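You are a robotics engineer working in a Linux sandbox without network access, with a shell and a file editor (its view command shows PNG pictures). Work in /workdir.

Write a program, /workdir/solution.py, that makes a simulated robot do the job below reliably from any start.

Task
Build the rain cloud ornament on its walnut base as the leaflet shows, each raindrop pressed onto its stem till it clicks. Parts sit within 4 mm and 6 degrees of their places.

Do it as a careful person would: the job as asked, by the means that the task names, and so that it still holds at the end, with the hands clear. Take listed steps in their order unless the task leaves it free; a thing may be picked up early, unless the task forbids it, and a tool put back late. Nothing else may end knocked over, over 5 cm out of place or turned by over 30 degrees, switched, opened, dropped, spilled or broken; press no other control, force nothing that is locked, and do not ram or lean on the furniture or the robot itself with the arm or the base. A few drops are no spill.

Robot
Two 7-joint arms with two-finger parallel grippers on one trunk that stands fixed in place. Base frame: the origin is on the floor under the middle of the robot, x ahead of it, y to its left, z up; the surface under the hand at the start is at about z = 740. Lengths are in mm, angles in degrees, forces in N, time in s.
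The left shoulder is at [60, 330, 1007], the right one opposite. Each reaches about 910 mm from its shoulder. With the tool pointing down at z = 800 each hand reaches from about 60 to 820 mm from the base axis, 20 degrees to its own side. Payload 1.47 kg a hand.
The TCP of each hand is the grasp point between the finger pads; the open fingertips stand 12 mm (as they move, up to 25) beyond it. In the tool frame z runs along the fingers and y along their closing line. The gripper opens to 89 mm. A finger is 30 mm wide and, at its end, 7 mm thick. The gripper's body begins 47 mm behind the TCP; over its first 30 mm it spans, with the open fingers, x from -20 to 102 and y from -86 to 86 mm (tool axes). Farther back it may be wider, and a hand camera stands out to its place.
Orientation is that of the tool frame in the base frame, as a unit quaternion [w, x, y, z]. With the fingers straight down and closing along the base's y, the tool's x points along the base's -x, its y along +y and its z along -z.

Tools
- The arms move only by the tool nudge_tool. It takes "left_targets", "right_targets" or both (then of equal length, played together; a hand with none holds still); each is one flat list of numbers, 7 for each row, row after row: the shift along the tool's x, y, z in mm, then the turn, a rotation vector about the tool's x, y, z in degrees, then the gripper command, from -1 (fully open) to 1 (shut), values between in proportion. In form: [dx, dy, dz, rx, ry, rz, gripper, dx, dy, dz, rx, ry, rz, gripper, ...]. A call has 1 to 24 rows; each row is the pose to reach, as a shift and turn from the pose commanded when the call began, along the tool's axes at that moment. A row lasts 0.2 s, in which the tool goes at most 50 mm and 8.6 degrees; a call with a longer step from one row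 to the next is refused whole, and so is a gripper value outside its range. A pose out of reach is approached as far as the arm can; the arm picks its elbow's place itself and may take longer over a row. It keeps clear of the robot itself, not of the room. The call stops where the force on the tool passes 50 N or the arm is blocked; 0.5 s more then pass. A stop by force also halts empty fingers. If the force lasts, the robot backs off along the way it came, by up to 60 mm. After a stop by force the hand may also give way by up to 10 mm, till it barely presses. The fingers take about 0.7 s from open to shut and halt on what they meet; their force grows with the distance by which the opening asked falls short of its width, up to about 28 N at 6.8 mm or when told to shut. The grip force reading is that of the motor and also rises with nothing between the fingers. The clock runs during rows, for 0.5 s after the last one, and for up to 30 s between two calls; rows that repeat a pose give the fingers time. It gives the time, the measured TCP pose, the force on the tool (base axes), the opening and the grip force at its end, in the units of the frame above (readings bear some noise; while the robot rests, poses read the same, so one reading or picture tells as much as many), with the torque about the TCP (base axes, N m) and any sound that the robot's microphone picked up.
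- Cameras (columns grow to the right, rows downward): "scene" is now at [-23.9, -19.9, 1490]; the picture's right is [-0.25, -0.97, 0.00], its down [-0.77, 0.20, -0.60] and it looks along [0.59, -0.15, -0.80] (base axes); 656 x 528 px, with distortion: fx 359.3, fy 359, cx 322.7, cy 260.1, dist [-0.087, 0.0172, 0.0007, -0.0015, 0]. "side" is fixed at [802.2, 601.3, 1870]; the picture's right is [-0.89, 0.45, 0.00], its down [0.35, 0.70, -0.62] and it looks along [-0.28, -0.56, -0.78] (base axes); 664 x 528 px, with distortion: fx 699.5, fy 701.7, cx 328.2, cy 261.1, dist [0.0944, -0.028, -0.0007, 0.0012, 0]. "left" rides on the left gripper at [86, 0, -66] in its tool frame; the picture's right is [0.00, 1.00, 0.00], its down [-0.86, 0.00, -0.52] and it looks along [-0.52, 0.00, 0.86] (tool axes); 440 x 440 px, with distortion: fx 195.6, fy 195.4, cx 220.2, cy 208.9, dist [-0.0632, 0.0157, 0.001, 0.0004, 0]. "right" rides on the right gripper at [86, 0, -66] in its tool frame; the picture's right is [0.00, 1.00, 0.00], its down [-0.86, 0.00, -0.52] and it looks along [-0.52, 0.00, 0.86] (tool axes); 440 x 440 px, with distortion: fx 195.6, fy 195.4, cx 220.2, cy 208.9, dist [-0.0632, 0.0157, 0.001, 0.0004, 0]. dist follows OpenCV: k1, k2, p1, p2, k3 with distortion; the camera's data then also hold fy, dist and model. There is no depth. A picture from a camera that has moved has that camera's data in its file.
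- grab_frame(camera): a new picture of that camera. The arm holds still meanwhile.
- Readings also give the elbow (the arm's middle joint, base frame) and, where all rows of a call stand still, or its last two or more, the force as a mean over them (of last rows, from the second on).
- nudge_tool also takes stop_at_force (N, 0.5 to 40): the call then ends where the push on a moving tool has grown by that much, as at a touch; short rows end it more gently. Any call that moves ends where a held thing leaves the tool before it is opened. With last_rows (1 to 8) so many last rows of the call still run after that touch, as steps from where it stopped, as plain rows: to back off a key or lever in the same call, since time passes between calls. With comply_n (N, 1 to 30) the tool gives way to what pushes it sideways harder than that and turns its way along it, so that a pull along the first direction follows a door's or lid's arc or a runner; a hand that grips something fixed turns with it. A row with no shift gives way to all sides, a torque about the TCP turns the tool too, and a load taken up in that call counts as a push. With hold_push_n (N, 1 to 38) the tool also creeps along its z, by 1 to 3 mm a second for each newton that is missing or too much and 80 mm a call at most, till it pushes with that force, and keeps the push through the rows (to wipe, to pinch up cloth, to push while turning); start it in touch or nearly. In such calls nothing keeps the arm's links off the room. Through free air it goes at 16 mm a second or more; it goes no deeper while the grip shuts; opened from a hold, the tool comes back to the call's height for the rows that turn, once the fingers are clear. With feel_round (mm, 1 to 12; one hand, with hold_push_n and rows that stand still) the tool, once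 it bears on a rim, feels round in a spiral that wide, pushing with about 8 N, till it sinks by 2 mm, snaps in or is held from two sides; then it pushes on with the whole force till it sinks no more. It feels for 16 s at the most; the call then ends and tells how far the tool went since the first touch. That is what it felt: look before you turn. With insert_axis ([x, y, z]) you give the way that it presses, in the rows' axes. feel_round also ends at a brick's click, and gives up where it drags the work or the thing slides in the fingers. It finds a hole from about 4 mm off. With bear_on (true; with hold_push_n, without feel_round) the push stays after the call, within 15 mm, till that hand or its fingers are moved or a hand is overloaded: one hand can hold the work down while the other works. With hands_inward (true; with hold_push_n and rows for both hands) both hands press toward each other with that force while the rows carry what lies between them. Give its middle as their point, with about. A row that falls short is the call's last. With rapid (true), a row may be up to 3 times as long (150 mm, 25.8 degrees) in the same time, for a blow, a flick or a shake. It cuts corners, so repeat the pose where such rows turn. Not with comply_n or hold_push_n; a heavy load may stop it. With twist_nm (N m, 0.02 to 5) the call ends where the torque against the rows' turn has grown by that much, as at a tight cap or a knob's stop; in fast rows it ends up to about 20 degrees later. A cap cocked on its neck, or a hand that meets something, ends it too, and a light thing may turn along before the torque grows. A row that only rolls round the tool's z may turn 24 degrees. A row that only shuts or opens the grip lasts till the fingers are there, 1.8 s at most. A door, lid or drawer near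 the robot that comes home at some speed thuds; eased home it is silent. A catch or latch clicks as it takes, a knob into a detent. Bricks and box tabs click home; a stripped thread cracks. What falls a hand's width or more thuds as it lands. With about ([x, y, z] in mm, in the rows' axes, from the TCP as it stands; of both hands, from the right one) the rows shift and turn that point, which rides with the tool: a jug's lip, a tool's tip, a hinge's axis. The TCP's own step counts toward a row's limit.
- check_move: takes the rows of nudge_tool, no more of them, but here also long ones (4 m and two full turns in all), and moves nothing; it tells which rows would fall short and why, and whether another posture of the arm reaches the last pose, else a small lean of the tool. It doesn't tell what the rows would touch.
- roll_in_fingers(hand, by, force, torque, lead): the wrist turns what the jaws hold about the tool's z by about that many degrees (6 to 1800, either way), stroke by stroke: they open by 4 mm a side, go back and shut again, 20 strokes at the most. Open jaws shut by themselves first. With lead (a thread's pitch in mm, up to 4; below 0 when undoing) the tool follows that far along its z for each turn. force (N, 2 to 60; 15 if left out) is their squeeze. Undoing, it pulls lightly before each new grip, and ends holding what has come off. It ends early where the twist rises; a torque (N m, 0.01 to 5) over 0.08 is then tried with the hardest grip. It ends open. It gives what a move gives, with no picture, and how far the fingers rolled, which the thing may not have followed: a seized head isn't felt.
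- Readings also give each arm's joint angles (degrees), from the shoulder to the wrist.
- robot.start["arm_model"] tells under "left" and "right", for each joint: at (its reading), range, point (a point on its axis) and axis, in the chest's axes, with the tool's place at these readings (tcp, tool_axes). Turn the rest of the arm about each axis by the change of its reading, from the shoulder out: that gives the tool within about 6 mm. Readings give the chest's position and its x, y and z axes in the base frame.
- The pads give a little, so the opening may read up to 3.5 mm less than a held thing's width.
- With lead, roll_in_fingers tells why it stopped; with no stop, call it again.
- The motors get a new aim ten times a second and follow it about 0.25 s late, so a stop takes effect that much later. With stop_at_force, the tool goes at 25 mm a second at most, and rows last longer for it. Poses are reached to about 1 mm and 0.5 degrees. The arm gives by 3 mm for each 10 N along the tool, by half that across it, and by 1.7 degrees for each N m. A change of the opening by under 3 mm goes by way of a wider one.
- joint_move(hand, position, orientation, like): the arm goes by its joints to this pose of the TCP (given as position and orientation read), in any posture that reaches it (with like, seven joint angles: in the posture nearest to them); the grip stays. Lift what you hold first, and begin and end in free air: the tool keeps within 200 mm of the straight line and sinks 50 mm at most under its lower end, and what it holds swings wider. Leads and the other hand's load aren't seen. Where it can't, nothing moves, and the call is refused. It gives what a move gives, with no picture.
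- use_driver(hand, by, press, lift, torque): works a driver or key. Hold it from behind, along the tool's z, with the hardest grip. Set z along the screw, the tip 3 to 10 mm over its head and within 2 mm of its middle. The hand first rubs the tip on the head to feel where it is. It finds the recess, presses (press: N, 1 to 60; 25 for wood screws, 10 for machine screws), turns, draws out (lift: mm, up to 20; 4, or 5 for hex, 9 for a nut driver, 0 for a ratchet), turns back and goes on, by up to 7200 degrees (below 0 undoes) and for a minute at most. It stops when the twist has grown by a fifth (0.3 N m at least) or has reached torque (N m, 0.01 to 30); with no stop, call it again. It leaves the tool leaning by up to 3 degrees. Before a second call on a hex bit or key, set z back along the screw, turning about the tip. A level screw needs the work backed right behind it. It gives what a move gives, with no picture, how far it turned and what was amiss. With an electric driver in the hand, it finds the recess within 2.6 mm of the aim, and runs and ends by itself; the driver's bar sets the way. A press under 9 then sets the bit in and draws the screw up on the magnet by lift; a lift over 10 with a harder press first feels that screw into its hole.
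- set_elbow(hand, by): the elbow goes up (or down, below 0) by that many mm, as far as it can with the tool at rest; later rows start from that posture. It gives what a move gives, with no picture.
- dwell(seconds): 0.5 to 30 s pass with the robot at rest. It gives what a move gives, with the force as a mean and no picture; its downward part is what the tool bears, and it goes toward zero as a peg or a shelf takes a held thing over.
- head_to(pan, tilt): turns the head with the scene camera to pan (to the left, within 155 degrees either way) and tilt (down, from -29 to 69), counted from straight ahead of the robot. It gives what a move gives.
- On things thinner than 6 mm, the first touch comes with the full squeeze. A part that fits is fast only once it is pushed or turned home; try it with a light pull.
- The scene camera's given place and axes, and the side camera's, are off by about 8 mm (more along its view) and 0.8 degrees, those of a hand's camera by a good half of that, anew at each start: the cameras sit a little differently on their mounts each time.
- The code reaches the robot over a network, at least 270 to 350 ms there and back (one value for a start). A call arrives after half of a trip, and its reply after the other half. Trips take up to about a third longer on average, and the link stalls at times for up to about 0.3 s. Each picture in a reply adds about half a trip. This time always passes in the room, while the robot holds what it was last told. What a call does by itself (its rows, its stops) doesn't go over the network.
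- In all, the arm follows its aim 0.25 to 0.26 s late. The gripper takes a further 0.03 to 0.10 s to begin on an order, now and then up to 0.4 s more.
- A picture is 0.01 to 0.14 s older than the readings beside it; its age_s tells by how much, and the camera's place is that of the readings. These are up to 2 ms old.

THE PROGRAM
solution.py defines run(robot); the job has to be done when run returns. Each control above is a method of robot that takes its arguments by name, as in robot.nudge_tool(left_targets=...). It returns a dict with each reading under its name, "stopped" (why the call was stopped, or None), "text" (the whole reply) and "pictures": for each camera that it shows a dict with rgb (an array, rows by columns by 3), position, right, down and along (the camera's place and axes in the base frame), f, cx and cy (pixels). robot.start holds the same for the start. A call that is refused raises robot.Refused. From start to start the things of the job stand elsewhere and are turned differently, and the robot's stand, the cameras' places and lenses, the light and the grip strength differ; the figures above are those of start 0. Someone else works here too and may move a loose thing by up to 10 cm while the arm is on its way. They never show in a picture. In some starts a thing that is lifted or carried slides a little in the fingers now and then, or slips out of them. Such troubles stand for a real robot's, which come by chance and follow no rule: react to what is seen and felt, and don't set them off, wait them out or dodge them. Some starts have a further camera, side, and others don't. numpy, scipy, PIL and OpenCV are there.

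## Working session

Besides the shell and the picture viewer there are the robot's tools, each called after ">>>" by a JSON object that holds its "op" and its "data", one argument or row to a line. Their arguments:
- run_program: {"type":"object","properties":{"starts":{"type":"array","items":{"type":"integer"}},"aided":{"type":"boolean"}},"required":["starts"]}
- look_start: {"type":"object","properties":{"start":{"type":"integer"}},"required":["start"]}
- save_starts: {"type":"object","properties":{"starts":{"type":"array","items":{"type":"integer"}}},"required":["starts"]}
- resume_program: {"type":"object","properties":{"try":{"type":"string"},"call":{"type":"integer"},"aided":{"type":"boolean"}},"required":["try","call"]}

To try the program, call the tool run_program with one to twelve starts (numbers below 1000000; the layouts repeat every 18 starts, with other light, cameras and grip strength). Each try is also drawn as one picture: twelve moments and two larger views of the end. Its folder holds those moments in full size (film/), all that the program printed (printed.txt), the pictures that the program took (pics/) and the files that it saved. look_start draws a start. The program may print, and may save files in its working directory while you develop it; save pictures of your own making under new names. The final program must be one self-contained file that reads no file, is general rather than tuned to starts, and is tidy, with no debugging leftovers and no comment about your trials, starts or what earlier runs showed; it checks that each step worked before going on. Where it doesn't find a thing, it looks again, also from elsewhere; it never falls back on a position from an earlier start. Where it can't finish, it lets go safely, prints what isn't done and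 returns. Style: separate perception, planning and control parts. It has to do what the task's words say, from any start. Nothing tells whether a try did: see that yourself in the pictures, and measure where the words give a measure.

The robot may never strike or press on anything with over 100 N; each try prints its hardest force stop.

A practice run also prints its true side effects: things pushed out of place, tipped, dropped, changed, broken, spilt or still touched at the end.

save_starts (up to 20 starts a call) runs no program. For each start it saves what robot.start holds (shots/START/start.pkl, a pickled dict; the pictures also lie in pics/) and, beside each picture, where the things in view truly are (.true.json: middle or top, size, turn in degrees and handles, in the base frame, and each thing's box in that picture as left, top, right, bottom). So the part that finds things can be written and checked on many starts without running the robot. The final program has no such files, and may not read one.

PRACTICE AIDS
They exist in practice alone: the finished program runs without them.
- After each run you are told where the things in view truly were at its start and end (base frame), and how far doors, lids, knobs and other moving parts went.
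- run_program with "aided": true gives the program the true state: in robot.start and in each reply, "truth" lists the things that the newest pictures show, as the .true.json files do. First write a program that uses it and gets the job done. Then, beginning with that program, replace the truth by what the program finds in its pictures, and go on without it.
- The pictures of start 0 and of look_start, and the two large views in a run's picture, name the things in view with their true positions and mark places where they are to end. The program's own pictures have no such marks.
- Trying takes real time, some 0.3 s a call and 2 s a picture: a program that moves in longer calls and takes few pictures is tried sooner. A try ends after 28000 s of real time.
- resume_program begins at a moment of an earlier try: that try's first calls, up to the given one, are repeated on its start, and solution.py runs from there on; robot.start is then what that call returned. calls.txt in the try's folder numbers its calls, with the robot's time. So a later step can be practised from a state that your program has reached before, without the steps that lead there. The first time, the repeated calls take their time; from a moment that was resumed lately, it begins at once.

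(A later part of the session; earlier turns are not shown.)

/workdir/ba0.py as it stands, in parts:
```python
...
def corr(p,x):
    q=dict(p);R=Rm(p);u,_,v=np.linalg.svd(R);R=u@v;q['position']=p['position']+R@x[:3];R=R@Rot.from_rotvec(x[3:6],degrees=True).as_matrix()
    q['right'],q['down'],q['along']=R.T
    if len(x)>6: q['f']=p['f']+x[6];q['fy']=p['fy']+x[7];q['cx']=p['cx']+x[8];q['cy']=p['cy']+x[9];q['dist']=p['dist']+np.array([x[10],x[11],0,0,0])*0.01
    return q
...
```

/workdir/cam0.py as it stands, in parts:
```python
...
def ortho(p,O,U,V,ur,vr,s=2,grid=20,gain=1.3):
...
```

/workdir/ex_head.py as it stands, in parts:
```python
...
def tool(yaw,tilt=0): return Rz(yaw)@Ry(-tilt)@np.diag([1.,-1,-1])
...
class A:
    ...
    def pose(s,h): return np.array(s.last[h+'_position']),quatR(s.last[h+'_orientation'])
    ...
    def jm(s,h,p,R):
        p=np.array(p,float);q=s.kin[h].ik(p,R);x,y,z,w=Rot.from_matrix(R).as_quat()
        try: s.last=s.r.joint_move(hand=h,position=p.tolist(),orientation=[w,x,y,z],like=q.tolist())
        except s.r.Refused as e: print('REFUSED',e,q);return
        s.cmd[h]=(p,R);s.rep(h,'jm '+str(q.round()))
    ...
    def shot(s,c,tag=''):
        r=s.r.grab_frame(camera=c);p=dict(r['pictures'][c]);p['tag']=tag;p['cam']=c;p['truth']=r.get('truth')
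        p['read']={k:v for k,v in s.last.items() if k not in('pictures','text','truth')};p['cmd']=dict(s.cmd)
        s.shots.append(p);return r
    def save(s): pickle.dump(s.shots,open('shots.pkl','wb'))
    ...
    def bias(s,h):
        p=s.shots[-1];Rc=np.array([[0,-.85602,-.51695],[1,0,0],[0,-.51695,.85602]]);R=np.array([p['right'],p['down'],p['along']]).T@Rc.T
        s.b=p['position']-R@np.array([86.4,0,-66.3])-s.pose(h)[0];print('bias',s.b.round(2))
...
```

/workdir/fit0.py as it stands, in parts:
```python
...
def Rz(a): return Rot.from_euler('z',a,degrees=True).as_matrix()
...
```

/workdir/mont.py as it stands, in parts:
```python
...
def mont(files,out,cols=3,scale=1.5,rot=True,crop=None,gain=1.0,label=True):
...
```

View /workdir/pics/a.png

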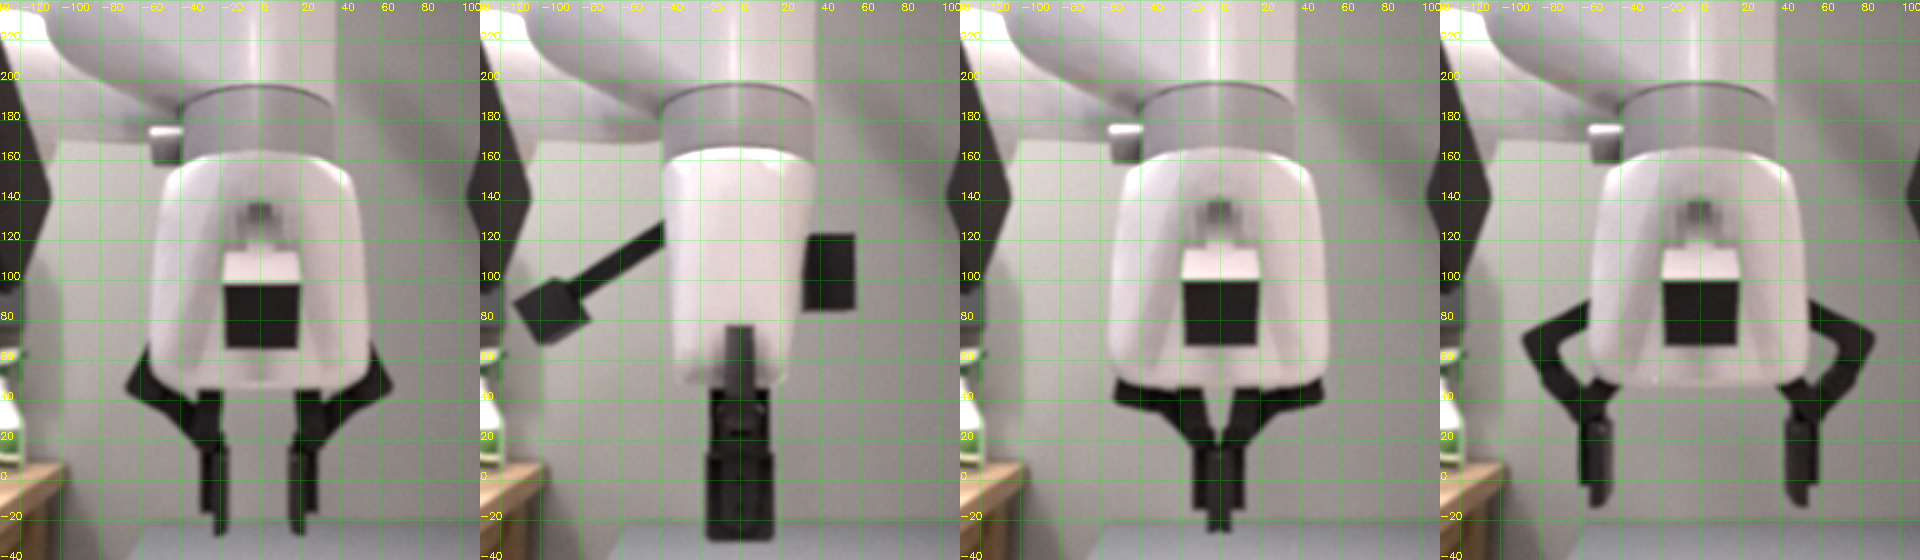

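View /workdir/pics/b.png

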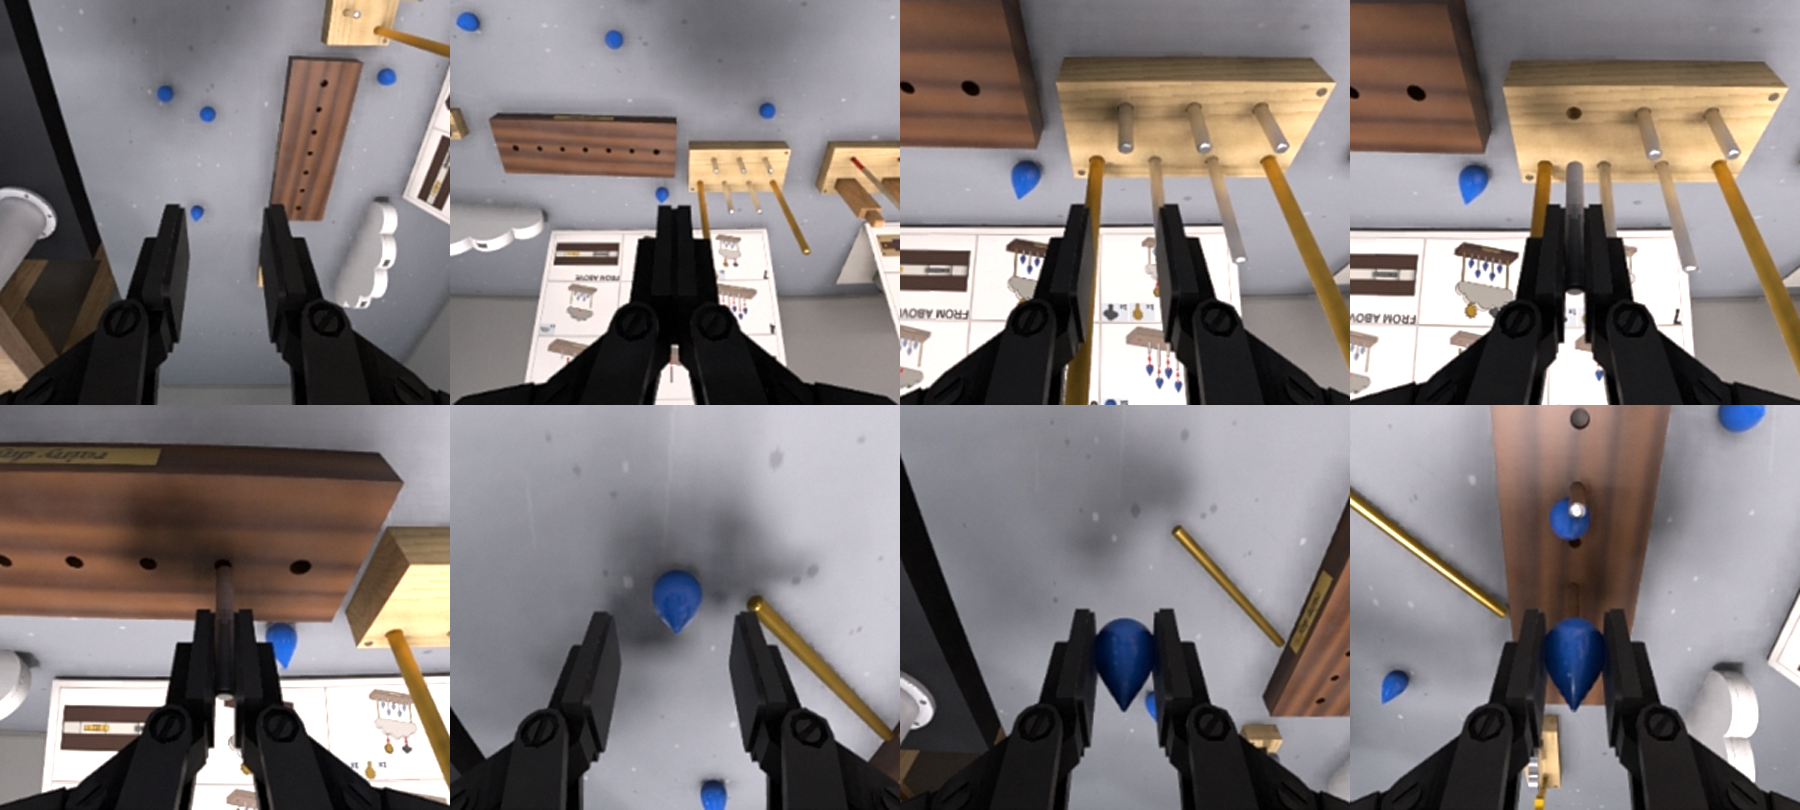

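```bash
cd /workdir
python3 -c "
from fit0 import *;from mont import *
S=pickle.load(open('runs/003_start2/shots.pkl','rb'))
x=np.array([0.82,-0.84,3.49,-0.24,-0.09,0.21]);C=[corr(p,x) for p in S]
u=Rz(-95)[:,0];v=Rz(-95)[:,1];Z=[0,0,1];O=np.array([721.3,-431,740])
a=ortho(C[17],O-12*v,u,Z,(-150,150),(-10,115),4,10,1.8)
b=ortho(C[15],O+[0,0,85],u,v,(-150,150),(-25,25),4,10,1)
c=ortho(C[18],[535,-455,746],[0,-1,0],Z,(-90,90),(-10,100),4,10,1.9)
d=ortho(C[16],[540,-455,764],[0,-1,0],[1,0,0],(-90,90),(-32,33),4,10,1)
e=ortho(C[11],[620,50,770],[0,-1,0],[1,0,0],(-100,100),(-55,55),4,10,1)
def side(p,P,**k):
    d=np.array(P)-p['position'];d[2]=0;d/=np.linalg.norm(d);return ortho(p,P,np.cross(d,Z),Z,**k)
f=ortho(C[12],[580,50,740],[0,-1,0],Z,(-100,100),(-20,90),4,10,1.5)
g=cv2.resize(cv2.imread('runs/002_start0/pics/023_right.png')[135:190,325:365][::-1,::-1],None,fx=8,fy=8,interpolation=cv2.INTER_CUBIC)
cv2.imwrite('pics/a.png',np.vstack([np.hstack([np.vstack([a,b]),np.vstack([c,d])]),np.hstack([e,f,g])]))
"
```

```text
(no output)
```

View /workdir/pics/a.png

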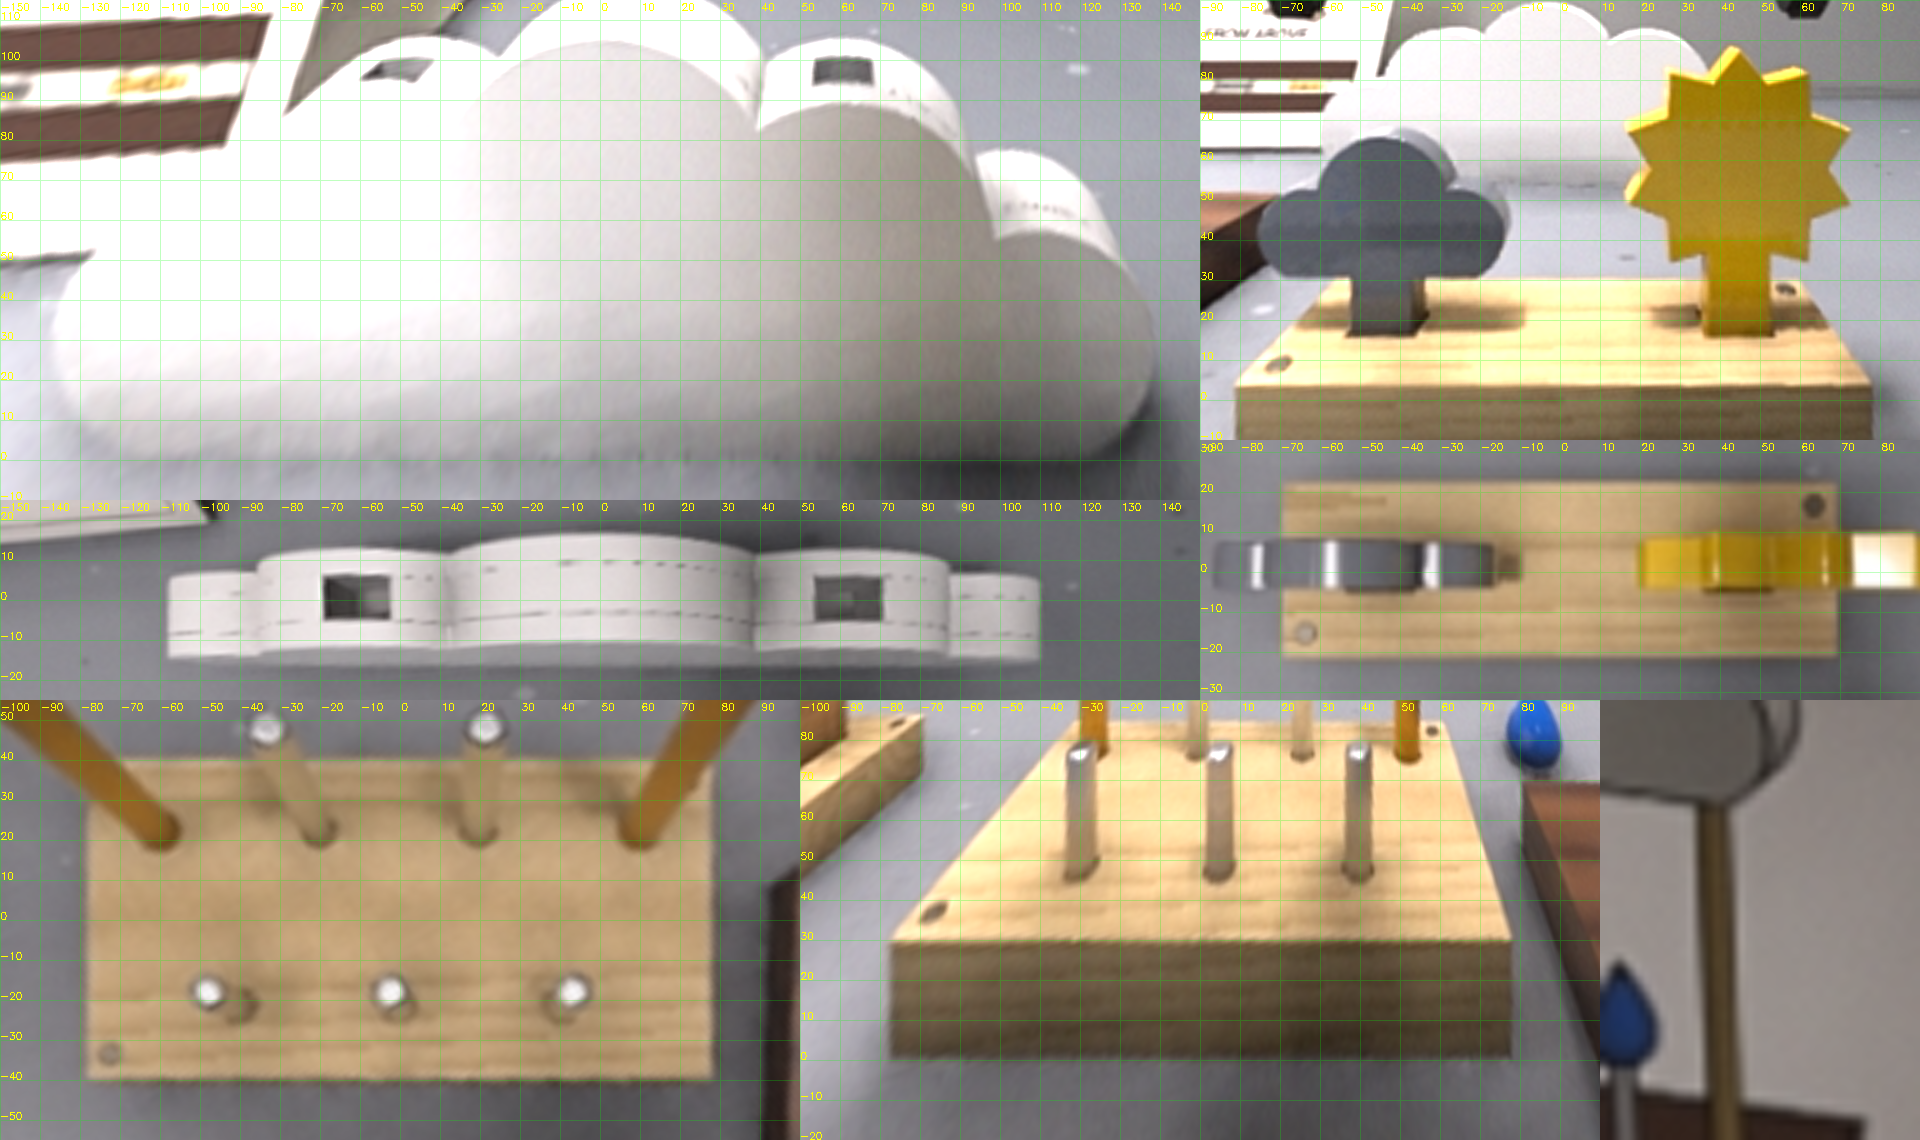

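```bash
cd /workdir
cat > ex2.py <<'E'
class B(A):
    b=np.zeros(3);quiet=True
    def rep(s,h,tag):
        L=s.last
        extra={k:v for k,v in L.items() if not k.startswith(('left_','right_','chest','head','time','text','pictures','truth','stop')) and 'joints allow' not in k}
        if s.quiet and not L['stopped'] and not extra: return
        print('  ',L[h+'_position'],'F',L.get(h+'_mean force',L[h+'_contact_force']),'w',L[h+'_gripper_width'],L['time_s'],(L['stopped'] or '')[11:90],extra or '')
    def go(s,h,p=None,R=None,**kw):
        if p is None and R is None: p,R=s.pose(h)
        if R is None: R=s.R
        s.R=R;s.cmd[h]=s.pose(h);A.go(s,h,p,R,**kw)
    def dz(s,h,dz,**kw): p,R=s.pose(h);s.go(h,p+[0,0,dz],R,**kw)
    def fine(s,h,P,R,tp,n=4,**kw):
        for i in range(n):
            s.go(h,np.array(P)-R@tp-s.b,R,hold=1,**kw)
            p0,R=s.pose(h);e=np.array(P)-(p0+s.b+R@tp)
            if np.linalg.norm(e[:2])<0.3: break
        print('   fine',i,e.round(2))
    def tr(s,name,near): print('   T',[(t['centre'],t['yaw'],t['tilt'],t['foot_top_z']) for t in s.r.grab_frame(camera='right')['truth'] if t['name']==name and np.linalg.norm(np.array(t['centre'][:2])-near[:2])<25])
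E
cat ex_head.py ex2.py - > solution.py <<'E'
def run(robot):
    a=B(robot);h='right'
    a.jm('left',[350,500,1100],tool(30))
    a.jm('right',[450,-200,1050],tool(150));a.shot(h);a.bias(h)
    BB=np.array([581.5,-189.07,766]);u=Rz(-92.21)[:,0];Z=np.array([0,0,1.])
    G=lambda w:1-2*w/89
    def job(name,foot,gz,tp,R,R2,w,hx,rim,depth,safe,safe2,force=8):
        print(name);foot=np.array(foot,float);tp=np.array([0,0,tp]);tip=tp+R.T@[0,0,-gz]
        p=foot-R@tip
        a.go(h,np.r_[p[:2],a.pose(h)[0][2]],R,g=G(w));a.go(h,p+50*Z);a.shot(h,'pre '+name)
        a.fine(h,foot,R,tip);a.go(h,g=1);w0=a.last['right_gripper_width']
        a.dz(h,30,v=8);a.dz(h,safe-p[2]-30);a.shot(h,'held '+name)
        H=BB+u*hx;H[2]=rim;p=H-R2@tip
        a.go(h,np.r_[p[:2],safe],R2);a.go(h,p+25*Z);a.shot(h,'near '+name)
        a.fine(h,H+3*Z,R2,tip);a.shot(h,'over '+name)
        D=lambda:round(rim-(a.pose(h)[0]+R2@tip)[2],1)
        a.dz(h,-3-depth-8,v=3,stop_at_force=5);print('   depth',D(),'w0',w0)
        if D()<2.5:
            a.go(h,hold_push_n=force,feel_round=2.5,insert_axis=list(R2.T@[0,0,-1]));print('   depth',D())
        for f in (8,14):
            a.dz(h,-12,v=2,stop_at_force=f);print('   depth',D())
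        a.shot(h,'in '+name)
        a.go(h,g=G(w));a.dz(h,50);a.tr(name,H);a.shot(h,'after '+name);a.dz(h,safe2-a.pose(h)[0][2])
    R=tool(180,-15)
    job('short stem',[598,10,745],48,10,R,R,24,-72,766,18,960,960)
    job('short stem',[598,50,745],48,10,R,tool(150,-15),24,72,766,18,960,960)
    job('long stem',[642,30,745],88,10,tool(180,-25),tool(170,-25),24,-36,766,18,1030,960)
    R=tool(88)
    job('raindrop',[424,-130,740],10,17,R,R,45,-72,808,12,960,960)
    job('raindrop',[363,-98,740],10,17,R,R,45,-36,848,12,960,960)
    job('raindrop',[397,-320,740],10,17,R,R,45,72,808,12,960,980)
    R=tool(40,20)
    job('brass post',[642,-10,745],160,10,R,tool(0,20),30,110,766,18,1070,980)
    job('brass post',[642,110,745],160,10,R,R,30,-110,766,18,1030,1000)
    job('white cloud',[721.3,-431,740],88,5,tool(-95),tool(-92.2),50,0,923,20,1050,1100)
    job('small gray cloud',[540,-410,746],50,10,tool(90),tool(87.8),35,-62,995,20,1110,1110)
    job('sun',[540,-500,746],62,10,tool(-90),tool(-92.2),35,62,995,20,1120,1150)
    a.save()
E
```

```text
(no output)
```

>>> {"op": "run_program", "data": {
  "starts": [2],
  "aided": true
}}

```text
start 2: the program ran to its end; ended at 456 s after 299 calls; force stops 1, the hardest at 59 N; side effects: none; picture: runs/006_start2/film.png
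truly, at the start (base frame, mm): walnut base middle [581.0, -189.0, 753.0], turned -92.0 degrees; brass post middle [642.0, 110.0, 832.0], turned -90.0 degrees; brass post middle [642.0, -10.0, 832.0], turned -90.0 degrees; short stem middle [598.0, 90.0, 775.0], turned -90.0 degrees; long stem middle [642.0, 70.0, 795.0], turned -90.0 degrees; short stem middle [598.0, 50.0, 775.0], turned -90.0 degrees; long stem middle [642.0, 30.0, 795.0], turned -90.0 degrees; short stem middle [598.0, 10.0, 775.0], turned -90.0 degrees; white cloud middle [721.0, -431.0, 793.0], turned -95.0 degrees; small gray cloud middle [540.0, -410.0, 779.0], turned -90.0 degrees; sun middle [540.0, -500.0, 790.0], turned -90.0 degrees; raindrop middle [680.0, -74.0, 758.0], turned 48.0 degrees; raindrop middle [525.0, 88.0, 758.0], turned -23.0 degrees; raindrop middle [363.0, -98.0, 758.0], turned -77.0 degrees; raindrop middle [424.0, -130.0, 758.0], turned -19.0 degrees; raindrop middle [397.0, -320.0, 758.0], turned 35.0 degrees
truly, at the end (base frame, mm): walnut base middle [581.0, -189.0, 753.0], turned -92.0 degrees; brass post middle [586.0, -79.0, 835.0], turned -85.0 degrees; brass post middle [577.0, -299.0, 835.0], turned -129.0 degrees; short stem middle [598.0, 90.0, 775.0], turned -90.0 degrees; long stem middle [642.0, 70.0, 795.0], turned -90.0 degrees; short stem middle [578.0, -261.0, 778.0], turned -120.0 degrees; long stem middle [583.0, -153.0, 798.0], turned -99.0 degrees; short stem middle [584.0, -117.0, 778.0], turned -90.0 degrees; white cloud middle [581.0, -189.0, 956.0], turned -92.0 degrees; small gray cloud middle [540.0, -410.0, 779.0], turned -90.0 degrees; sun middle [579.0, -249.0, 1013.0], turned -92.0 degrees; raindrop middle [680.0, -74.0, 758.0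], turned 48.0 degrees; raindrop middle [525.0, 88.0, 758.0], turned -23.0 degrees; raindrop middle [583.0, -153.0, 857.0], turned -76.0 degrees; raindrop middle [584.0, -117.0, 817.0], turned -19.0 degrees; raindrop middle [578.0, -261.0, 817.0], turned 34.0 degrees
, -355.3, 1091.3] F [1.5, -0.9, 0.2] w 34.6 369.9  {'right hand out of reach, approached as far as the arm can': 'row 1 (row 1: joint 7 at its end (1 is at the shoulder); short by 33.0 mm and 5.0 degrees)'}
   [542.0, -405.8, 818.4] F [-3.0, 1.4, 8.6] w 35.3 375.4 row 2 (right hand): the force on the tool passed its limit at 59 N (the reading 
   fine 3 [ -4.84  -6.09 -12.77]
   [541.9, -405.5, 843.2] F [-1.0, 0.5, -0.6] w 0.0 378.8 row 5 (right hand): the held thing left the tool; the commanded pose is now the 
   [544.6, -382.2, 1115.1] F [-1.0, 0.0, -0.2] w 0.0 383.1  {'right hand out of reach, approached as far as the arm can': 'row 1 (row 1: joint 7 at its end (1 is at the shoulder); short by 11.0 mm and 2.0 degrees)'}
   [544.7, -382.3, 1115.0] F [0.4, 0.8, -0.4] w 0.0 384.2  {'right hand out of reach, approached as far as the arm can': 'row 1 (row 1: joint 7 at its end (1 is at the shoulder); short by 38.0 mm and 6.0 degrees)'}
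   [544.7, -382.2, 1114.9] F [0.7, 0.1, 0.2] w 0.0 385.7  {'right hand out of reach, approached as far as the arm can': 'row 1 (row 1: joint 7 at its end (1 is at the shoulder); short by 38.0 mm and 6.0 degrees)'}
   [544.4, -379.0, 1113.0] F [-0.6, 0.4, 0.2] w 0.0 386.8  {'right hand out of reach, approached as far as the arm can': 'row 1 (row 1: joint 7 at its end (1 is at the shoulder); short by 34.0 mm and 0.0 degrees)'}
   [544.6, -378.1, 1113.1] F [1.0, 0.5, 0.8] w 0.0 387.9  {'right hand out of reach, approached as far as the arm can': 'row 1 (row 1: joint 7 at its end (1 is at the shoulder); short by 35.0 mm and 0.0 degrees)'}
   [544.3, -376.7, 1111.8] F [0.5, 0.4, 0.9] w 0.0 388.9  {'right hand out of reach, approached as far as the arm can': 'row 1 (row 1: joint 7 at its end (1 is at the shoulder); short by 36.0 mm and 0.0 degrees)'}
   fine 3 [ 37.81 248.2  -54.11]
   depth -25.8 w0 29.5
   depth 54.6
   depth 66.4
   depth 78.2
   T []
sun
   fine 3 [ 0.68 -0.42  0.53]
   fine 0 [-0.01  0.07  0.13]
   [578.5, -251.2, 1040.2] F [0.8, 0.6, 0.5] w 9.9 445.6 row 12 (right hand): the force on the tool changed by as much as was asked; the 
   depth 26.8 w0 9.9
   [578.4, -251.7, 1040.3] F [-0.3, 0.5, 1.4] w 9.9 447.3 row 5 (right hand): the force on the tool changed by as much as was asked; the  
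   depth 26.7
   [579.1, -251.8, 1040.0] F [0.8, 0.5, 0.5] w 9.9 449.5 row 7 (right hand): the force on the tool changed by as much as was asked; the  
   depth 27.0
   T [([579.0, -249.0, 1013.0], -92.0, 0, [969.0, 1057.0])]
```

```bash
cd /workdir; sed -E 's/ +/ /g; s/\[ /[/g; s/\(right hand\): //; s/the force on the tool changed by as much as was asked;[ a-z]*/TOUCH/' runs/006_start2/printed.txt | cut -c1-230 | head -90
```

```text
bias [0.02 -0.19 0.27]
short stem
 fine 2 [0.16 0.15 -0.31]
 fine 3 [0.01 0.11 0.79]
 [581.5, -116.9, 805.7] F [0.0, 0.7, 0.3] w 8.0 33.8 row 10 TOUCH
 depth 18.0 w0 8.0
 [581.7, -116.6, 805.7] F [-0.2, 0.0, 0.7] w 8.0 35.4 row 4 TOUCH
 depth 18.0
 [581.9, -116.4, 805.7] F [-0.6, -0.5, 0.9] w 8.0 37.5 row 6 TOUCH
 depth 18.0
 T [([584.0, -117.0, 778.0], -90.0, 0, [748.0, 808.0])]
short stem
 fine 3 [0.74 0.13 0.49]
 fine 3 [0.58 -0.21 -0.41]
 [575.8, -259.7, 805.1] F [0.6, 0.0, 0.4] w 7.9 72.3 row 9 TOUCH
 depth 18.6 w0 7.9
 [575.9, -259.7, 805.1] F [0.1, 0.0, -0.1] w 7.9 74.0 row 4 TOUCH
 depth 18.6
 [576.3, -259.6, 805.2] F [0.5, 0.3, 1.0] w 7.9 76.0 row 6 TOUCH
 depth 18.5
 T [([579.0, -261.0, 778.0], -120.0, 0, [748.0, 808.0])]
long stem
 fine 3 [0.14 -0.55 0.09]
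 fine 1 [-0.06 -0.14 -0.53]
 [579.2, -152.0, 861.8] F [0.6, 0.0, 0.5] w 8.3 107.1 row 4 TOUCH
 depth 1.3 w0 8.3
 [578.8, -150.9, 844.7] F [-1.09, -0.79, 3.88] w 8.3 110.7 row 2 it sank and bears again, or is held from two sides; the com {'the right tool went since the first touch': [-1.0, 0.8, -17.2]}
 depth 18.4
 [579.2, -150.9, 844.7] F [-0.6, -0.2, 1.0] w 8.3 112.4 row 4 TOUCH
 depth 18.4
 [580.8, -150.8, 844.5] F [0.2, -0.6, 1.0] w 8.3 114.6 row 7 TOUCH
 depth 18.6
 T [([582.0, -153.0, 798.0], -99.0, 0, [748.0, 848.0])]
raindrop
 fine 3 [0.5 -0.41 0.03]
 fine 1 [-0.03 0.2 0.23]
 [584.9, -116.1, 825.5] F [0.7, -0.1, 0.5] w 23.6 147.2 row 7 TOUCH{'heard': 'snap'}
 depth 9.5 w0 23.6
 [585.1, -116.1, 825.4] F [-0.1, -0.2, 1.8] w 23.6 149.0 row 5 TOUCH
 depth 9.6
 [586.7, -115.3, 825.0] F [0.3, 0.1, 1.1] w 23.6 151.5 row 8 TOUCH
 depth 10.0
 T [([584.0, -117.0, 817.0], -19.0, 0, [799.0, 834.0])]
raindrop
 fine 3 [-0.84 -0.12 0.63]
 fine 3 [0.24 0.71 -0.57]
 [582.9, -153.2, 864.8] F [0.1, -0.1, 1.3] w 23.4 186.0 row 7 TOUCH{'heard': 'snap'}
 depth 10.2 w0 23.4
 [583.2, -153.7, 864.4] F [0.9, 0.8, 0.6] w 23.4 187.8 row 5 TOUCH
 depth 10.6
 [585.9, -152.6, 864.2] F [-0.5, -0.5, 2.0] w 23.4 190.1 row 7 TOUCH
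 depth 10.8
 T [([582.0, -153.0, 857.0], -76.0, 0, [839.0, 874.0])]
raindrop
 fine 3 [0.36 -0.02 -0.27]
 fine 3 [0.68 -0.23 0.13]
 [579.4, -260.0, 825.9] F [0.1, -0.9, 0.4] w 23.6 224.5 row 7 TOUCH{'heard': 'snap'}
 depth 9.1 w0 23.6
 [579.6, -259.7, 825.8] F [-0.8, 0.5, 0.3] w 23.6 226.1 row 4 TOUCH
 depth 9.2
 [581.3, -259.8, 825.3] F [0.6, -0.8, 1.6] w 23.6 228.5 row 8 TOUCH
 depth 9.7
 T [([578.0, -261.0, 817.0], 34.0, 0, [799.0, 834.0])]
brass post
 fine 3 [0.17 -0.4 -0.17]
 fine 0 [0.14 0.15 -0.07]
 [575.5, -298.4, 916.0] F [0.6, -0.2, 0.5] w 10.0 260.1 row 10 TOUCH
 depth 19.4 w0 10.0
 [576.0, -298.3, 916.0] F [0.3, -0.3, 0.2] w 10.0 262.1 row 6 TOUCH
 depth 19.4
 [577.1, -298.8, 915.9] F [-0.3, -0.4, 1.2] w 10.0 264.6 row 8 TOUCH
 depth 19.5
 T [([577.0, -299.0, 835.0], -129.0, 0, [748.0, 923.0])]
brass post
 fine 3 [0.16 0.45 -0.38]
 fine 0 [-0.13 0.06 -0.08]
 [582.4, -81.5, 935.0] F [1.0, -0.1, -0.4] w 10.3 293.6 row 4 TOUCH
 depth 0.4 w0 10.3
 [583.4, -82.2, 916.9] F [-0.15, 0.11, 6.95] w 10.3 312.1 {'the right tool went since the first touch': [-0.2, -1.3, -0.8]}
 depth 18.5
 [583.5, -82.4, 916.9] F [0.4, 0.9, 0.5] w 10.3 313.9 row 5 TOUCH
 depth 18.5
 [585.2, -82.2, 917.0] F [-1.1, 0.8, 1.7] w 10.3 316.5 row 8 TOUCH
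 depth 18.4
 T [([585.0, -79.0, 835.0], -85.0, 0, [748.0, 923.0])]
white cloud
 fine 2 [0.14 0.17 -0.37]
 [721.2, -431.7, 1020.3] F [-0.3, 0.3, -2.3] w 23.9 338.4 {'right hand out of reach, approached as far as the arm can': 'row 5 (row 5: the arm is stretched; short by 30.0 mm and 0.0 degrees)'}
 fine 3 [0.46 0.59 0.23]
 [581.6, -188.2, 996.3] F [0.1, 0.5, -1.9] w 23.9 352.3 row 11 TOUCH
```

```bash
cd /workdir
sed -E 's/ +/ /g; s/\[ /[/g; s/\(right hand\): //; s/the force on the tool changed by as much as was asked;[ a-z]*/TOUCH/' runs/006_start2/printed.txt | cut -c1-230 | sed -n 91,97p
python3 -c "
from ba0 import *;from mont import *
B=pickle.load(open('runs/006_start2/shots.pkl','rb'));D={p['tag']:p for p in B}
mont([D[k]['rgb'][...,::-1] for k in ['near long stem','after long stem','near raindrop','after raindrop','pre brass post','near brass post','pre white cloud','held white cloud','near white cloud','after white cloud','pre sun','near sun']],'pics/b.png',4,1.1,False,crop=(0,20,440,380),gain=1.2)
"
```

```text
 depth 19.7 w0 23.9
 [582.0, -188.6, 996.3] F [0.1, 0.0, -2.3] w 23.9 354.2 row 5 TOUCH
 depth 19.7
 [582.9, -188.3, 996.1] F [0.3, -1.1, -1.0] w 23.9 356.7 row 8 TOUCH
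 depth 19.9
 T [([581.0, -189.0, 956.0], -92.0, 0, [903.0, 1009.0])]
small gray cloud
```

View /workdir/pics/b.png

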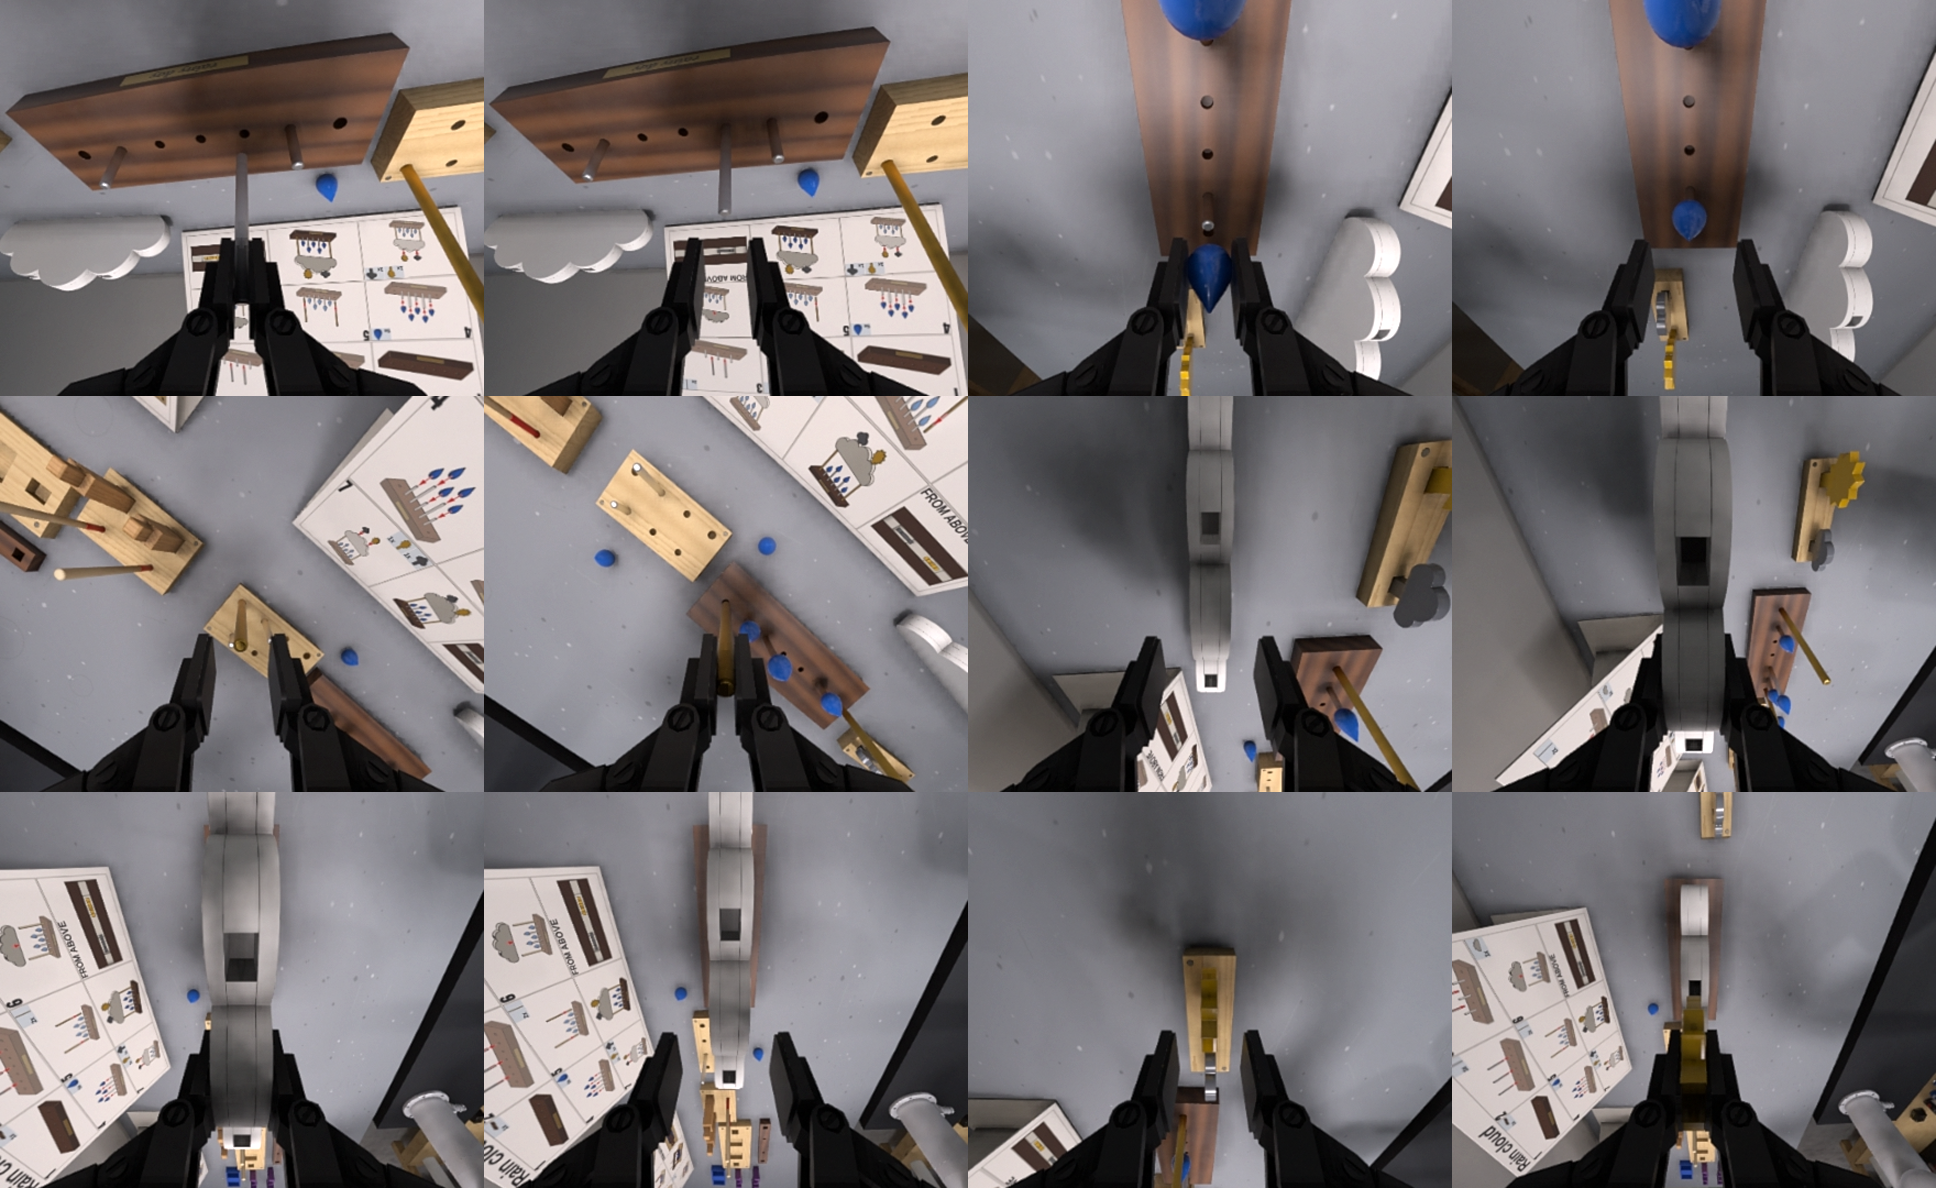

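```bash
cd /workdir; cat ex_head.py ex2.py - > solution.py <<'E'
class Log:
    def __init__(s,r): s._r=r;s.start=r.start;s.Refused=r.Refused;s.log=[];s.tag=''
    def __getattr__(s,n):
        def f(**k):
            r=getattr(s._r,n)(**k);s.log.append((n,s.tag,{a:b for a,b in r.items() if a not in('pictures','text')}));return r
        return f
def run(robot):
    robot=Log(robot);a=B(robot);Z=np.array([0,0,1.]);G=lambda w:1-2*w/89
    def T(name): return [t for t in robot.log[-1][2]['truth'] if t['name']==name]
    def az(h,p): return np.degrees(np.arctan2(p[1]-(330 if h=='left' else -330),p[0]-60))
    def view(h,X,rel,tilt,dist,tag):
        R=tool(az(h,X)+rel,tilt);al=np.radians(23);d=R@np.array([-np.sin(al),0,np.cos(al)])
        a.jm(h,np.array(X)-d*dist-R@np.array([86,0,-66]),R);a.shot(h,tag)
    try:
        a.jm('left',[200,680,1100],tool(60));a.jm('right',[200,-680,1100],tool(-60))
        a.last=robot.head_to(pan=-15,tilt=48);a.shot('scene','scene');a.shot('side','side')
        P=np.mean([t['centre'] for t in T('brass post')],0)-[22,0,0];P[2]=770
        a.jm('left',[450,150,1100],tool(-20,15));a.shot('left','survey')
        for rel,tilt in ((0,25),(90,0),(-90,0),(-160,-5)): view('left',P,rel,tilt,300,'rack')
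        a.jm('left',[200,680,1100],tool(60));h='right'
        a.jm(h,[500,-450,1100],tool(-10,15));a.shot(h,'survey')
        a.jm(h,[450,-130,1100],tool(10,15));a.shot(h,'survey')
        Bc=np.array(T('walnut base')[0]['centre'])
        for rel,tilt in ((160,-5),(80,0),(0,25),(-100,0)): view(h,Bc,rel,tilt,315,'base')
        a.shot('side','side')
        C=np.array(T('white cloud')[0]['centre']);view(h,C,0,25,230,'cloud');view(h,C,-160,-25,270,'cloud')
        S=np.array(T('sun')[0]['centre']);view(h,S+[0,45,0],-160,-15,230,'holder');view(h,S+[0,45,0],0,10,230,'holder')
        a.bias(h)
        def carry(name,foot,gz,tp,R,w,lift,side):
            robot.tag=name+' approach';foot=np.array(foot,float);tip=np.array([0,0,tp])+R.T@[0,0,-gz];p=foot-R@tip
            a.jm(h,np.r_[p[:2],1010],R);a.go(h,p+45*Z,R,g=G(w));a.shot(h,'pre '+name)
            if min(np.linalg.norm(np.array(t['centre'][:2])-foot[:2]) for t in T(name))<3:
                a.fine(h,foot,R,tip,n=1);robot.tag=name+' held';a.go(h,g=1);a.shot(h,'grip '+name)
                ok=True
                for q,v in ((p+30*Z,10),(p+lift*Z,40),(p+lift*Z+side,40),(p+lift*Z,40),(p+30*Z,40)):
                    a.go(h,q,R,v=v)
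                    if a.last['stopped'] or a.last['right_gripper_width']<3: ok=False;robot.dwell(seconds=2);break
                a.shot(h,'held '+name)
                if ok: a.go(h,p,R,v=4,stop_at_force=5)
                else: a.shot('scene','lost '+name)
                robot.tag=name+' free';a.go(h,g=G(w))
            a.dz(h,1010-a.pose(h)[0][2])
        a.dz(h,70)
        carry('short stem',P+[-22,-40,-25],48,10,tool(175,-20),24,70,np.array([-120,0,0]))
        a.shot('side','side');n=0
        al=robot.log[-1][2]['truth']
        for t in T('raindrop'):
            c=np.array(t['centre']);b=[u for u in al if u['name']=='walnut base'][0];l=Rz(-b['yaw'])@(c-b['centre'])
            if c[0]<P[0]-95 and -380<c[1]<130 and (abs(l[0])>185 or abs(l[1])>93) and n<2:
                n+=1;carry('raindrop',[c[0],c[1],740],10,17,tool(90),40,130,np.array([-80,-100,0]))
        carry('sun',[S[0],S[1],746],62,10,tool(-90),35,130,np.array([-100,0,0]))
    finally:
        a.save();pickle.dump(robot.log,open('log.pkl','wb'))
E
```

```text
(no output)
```

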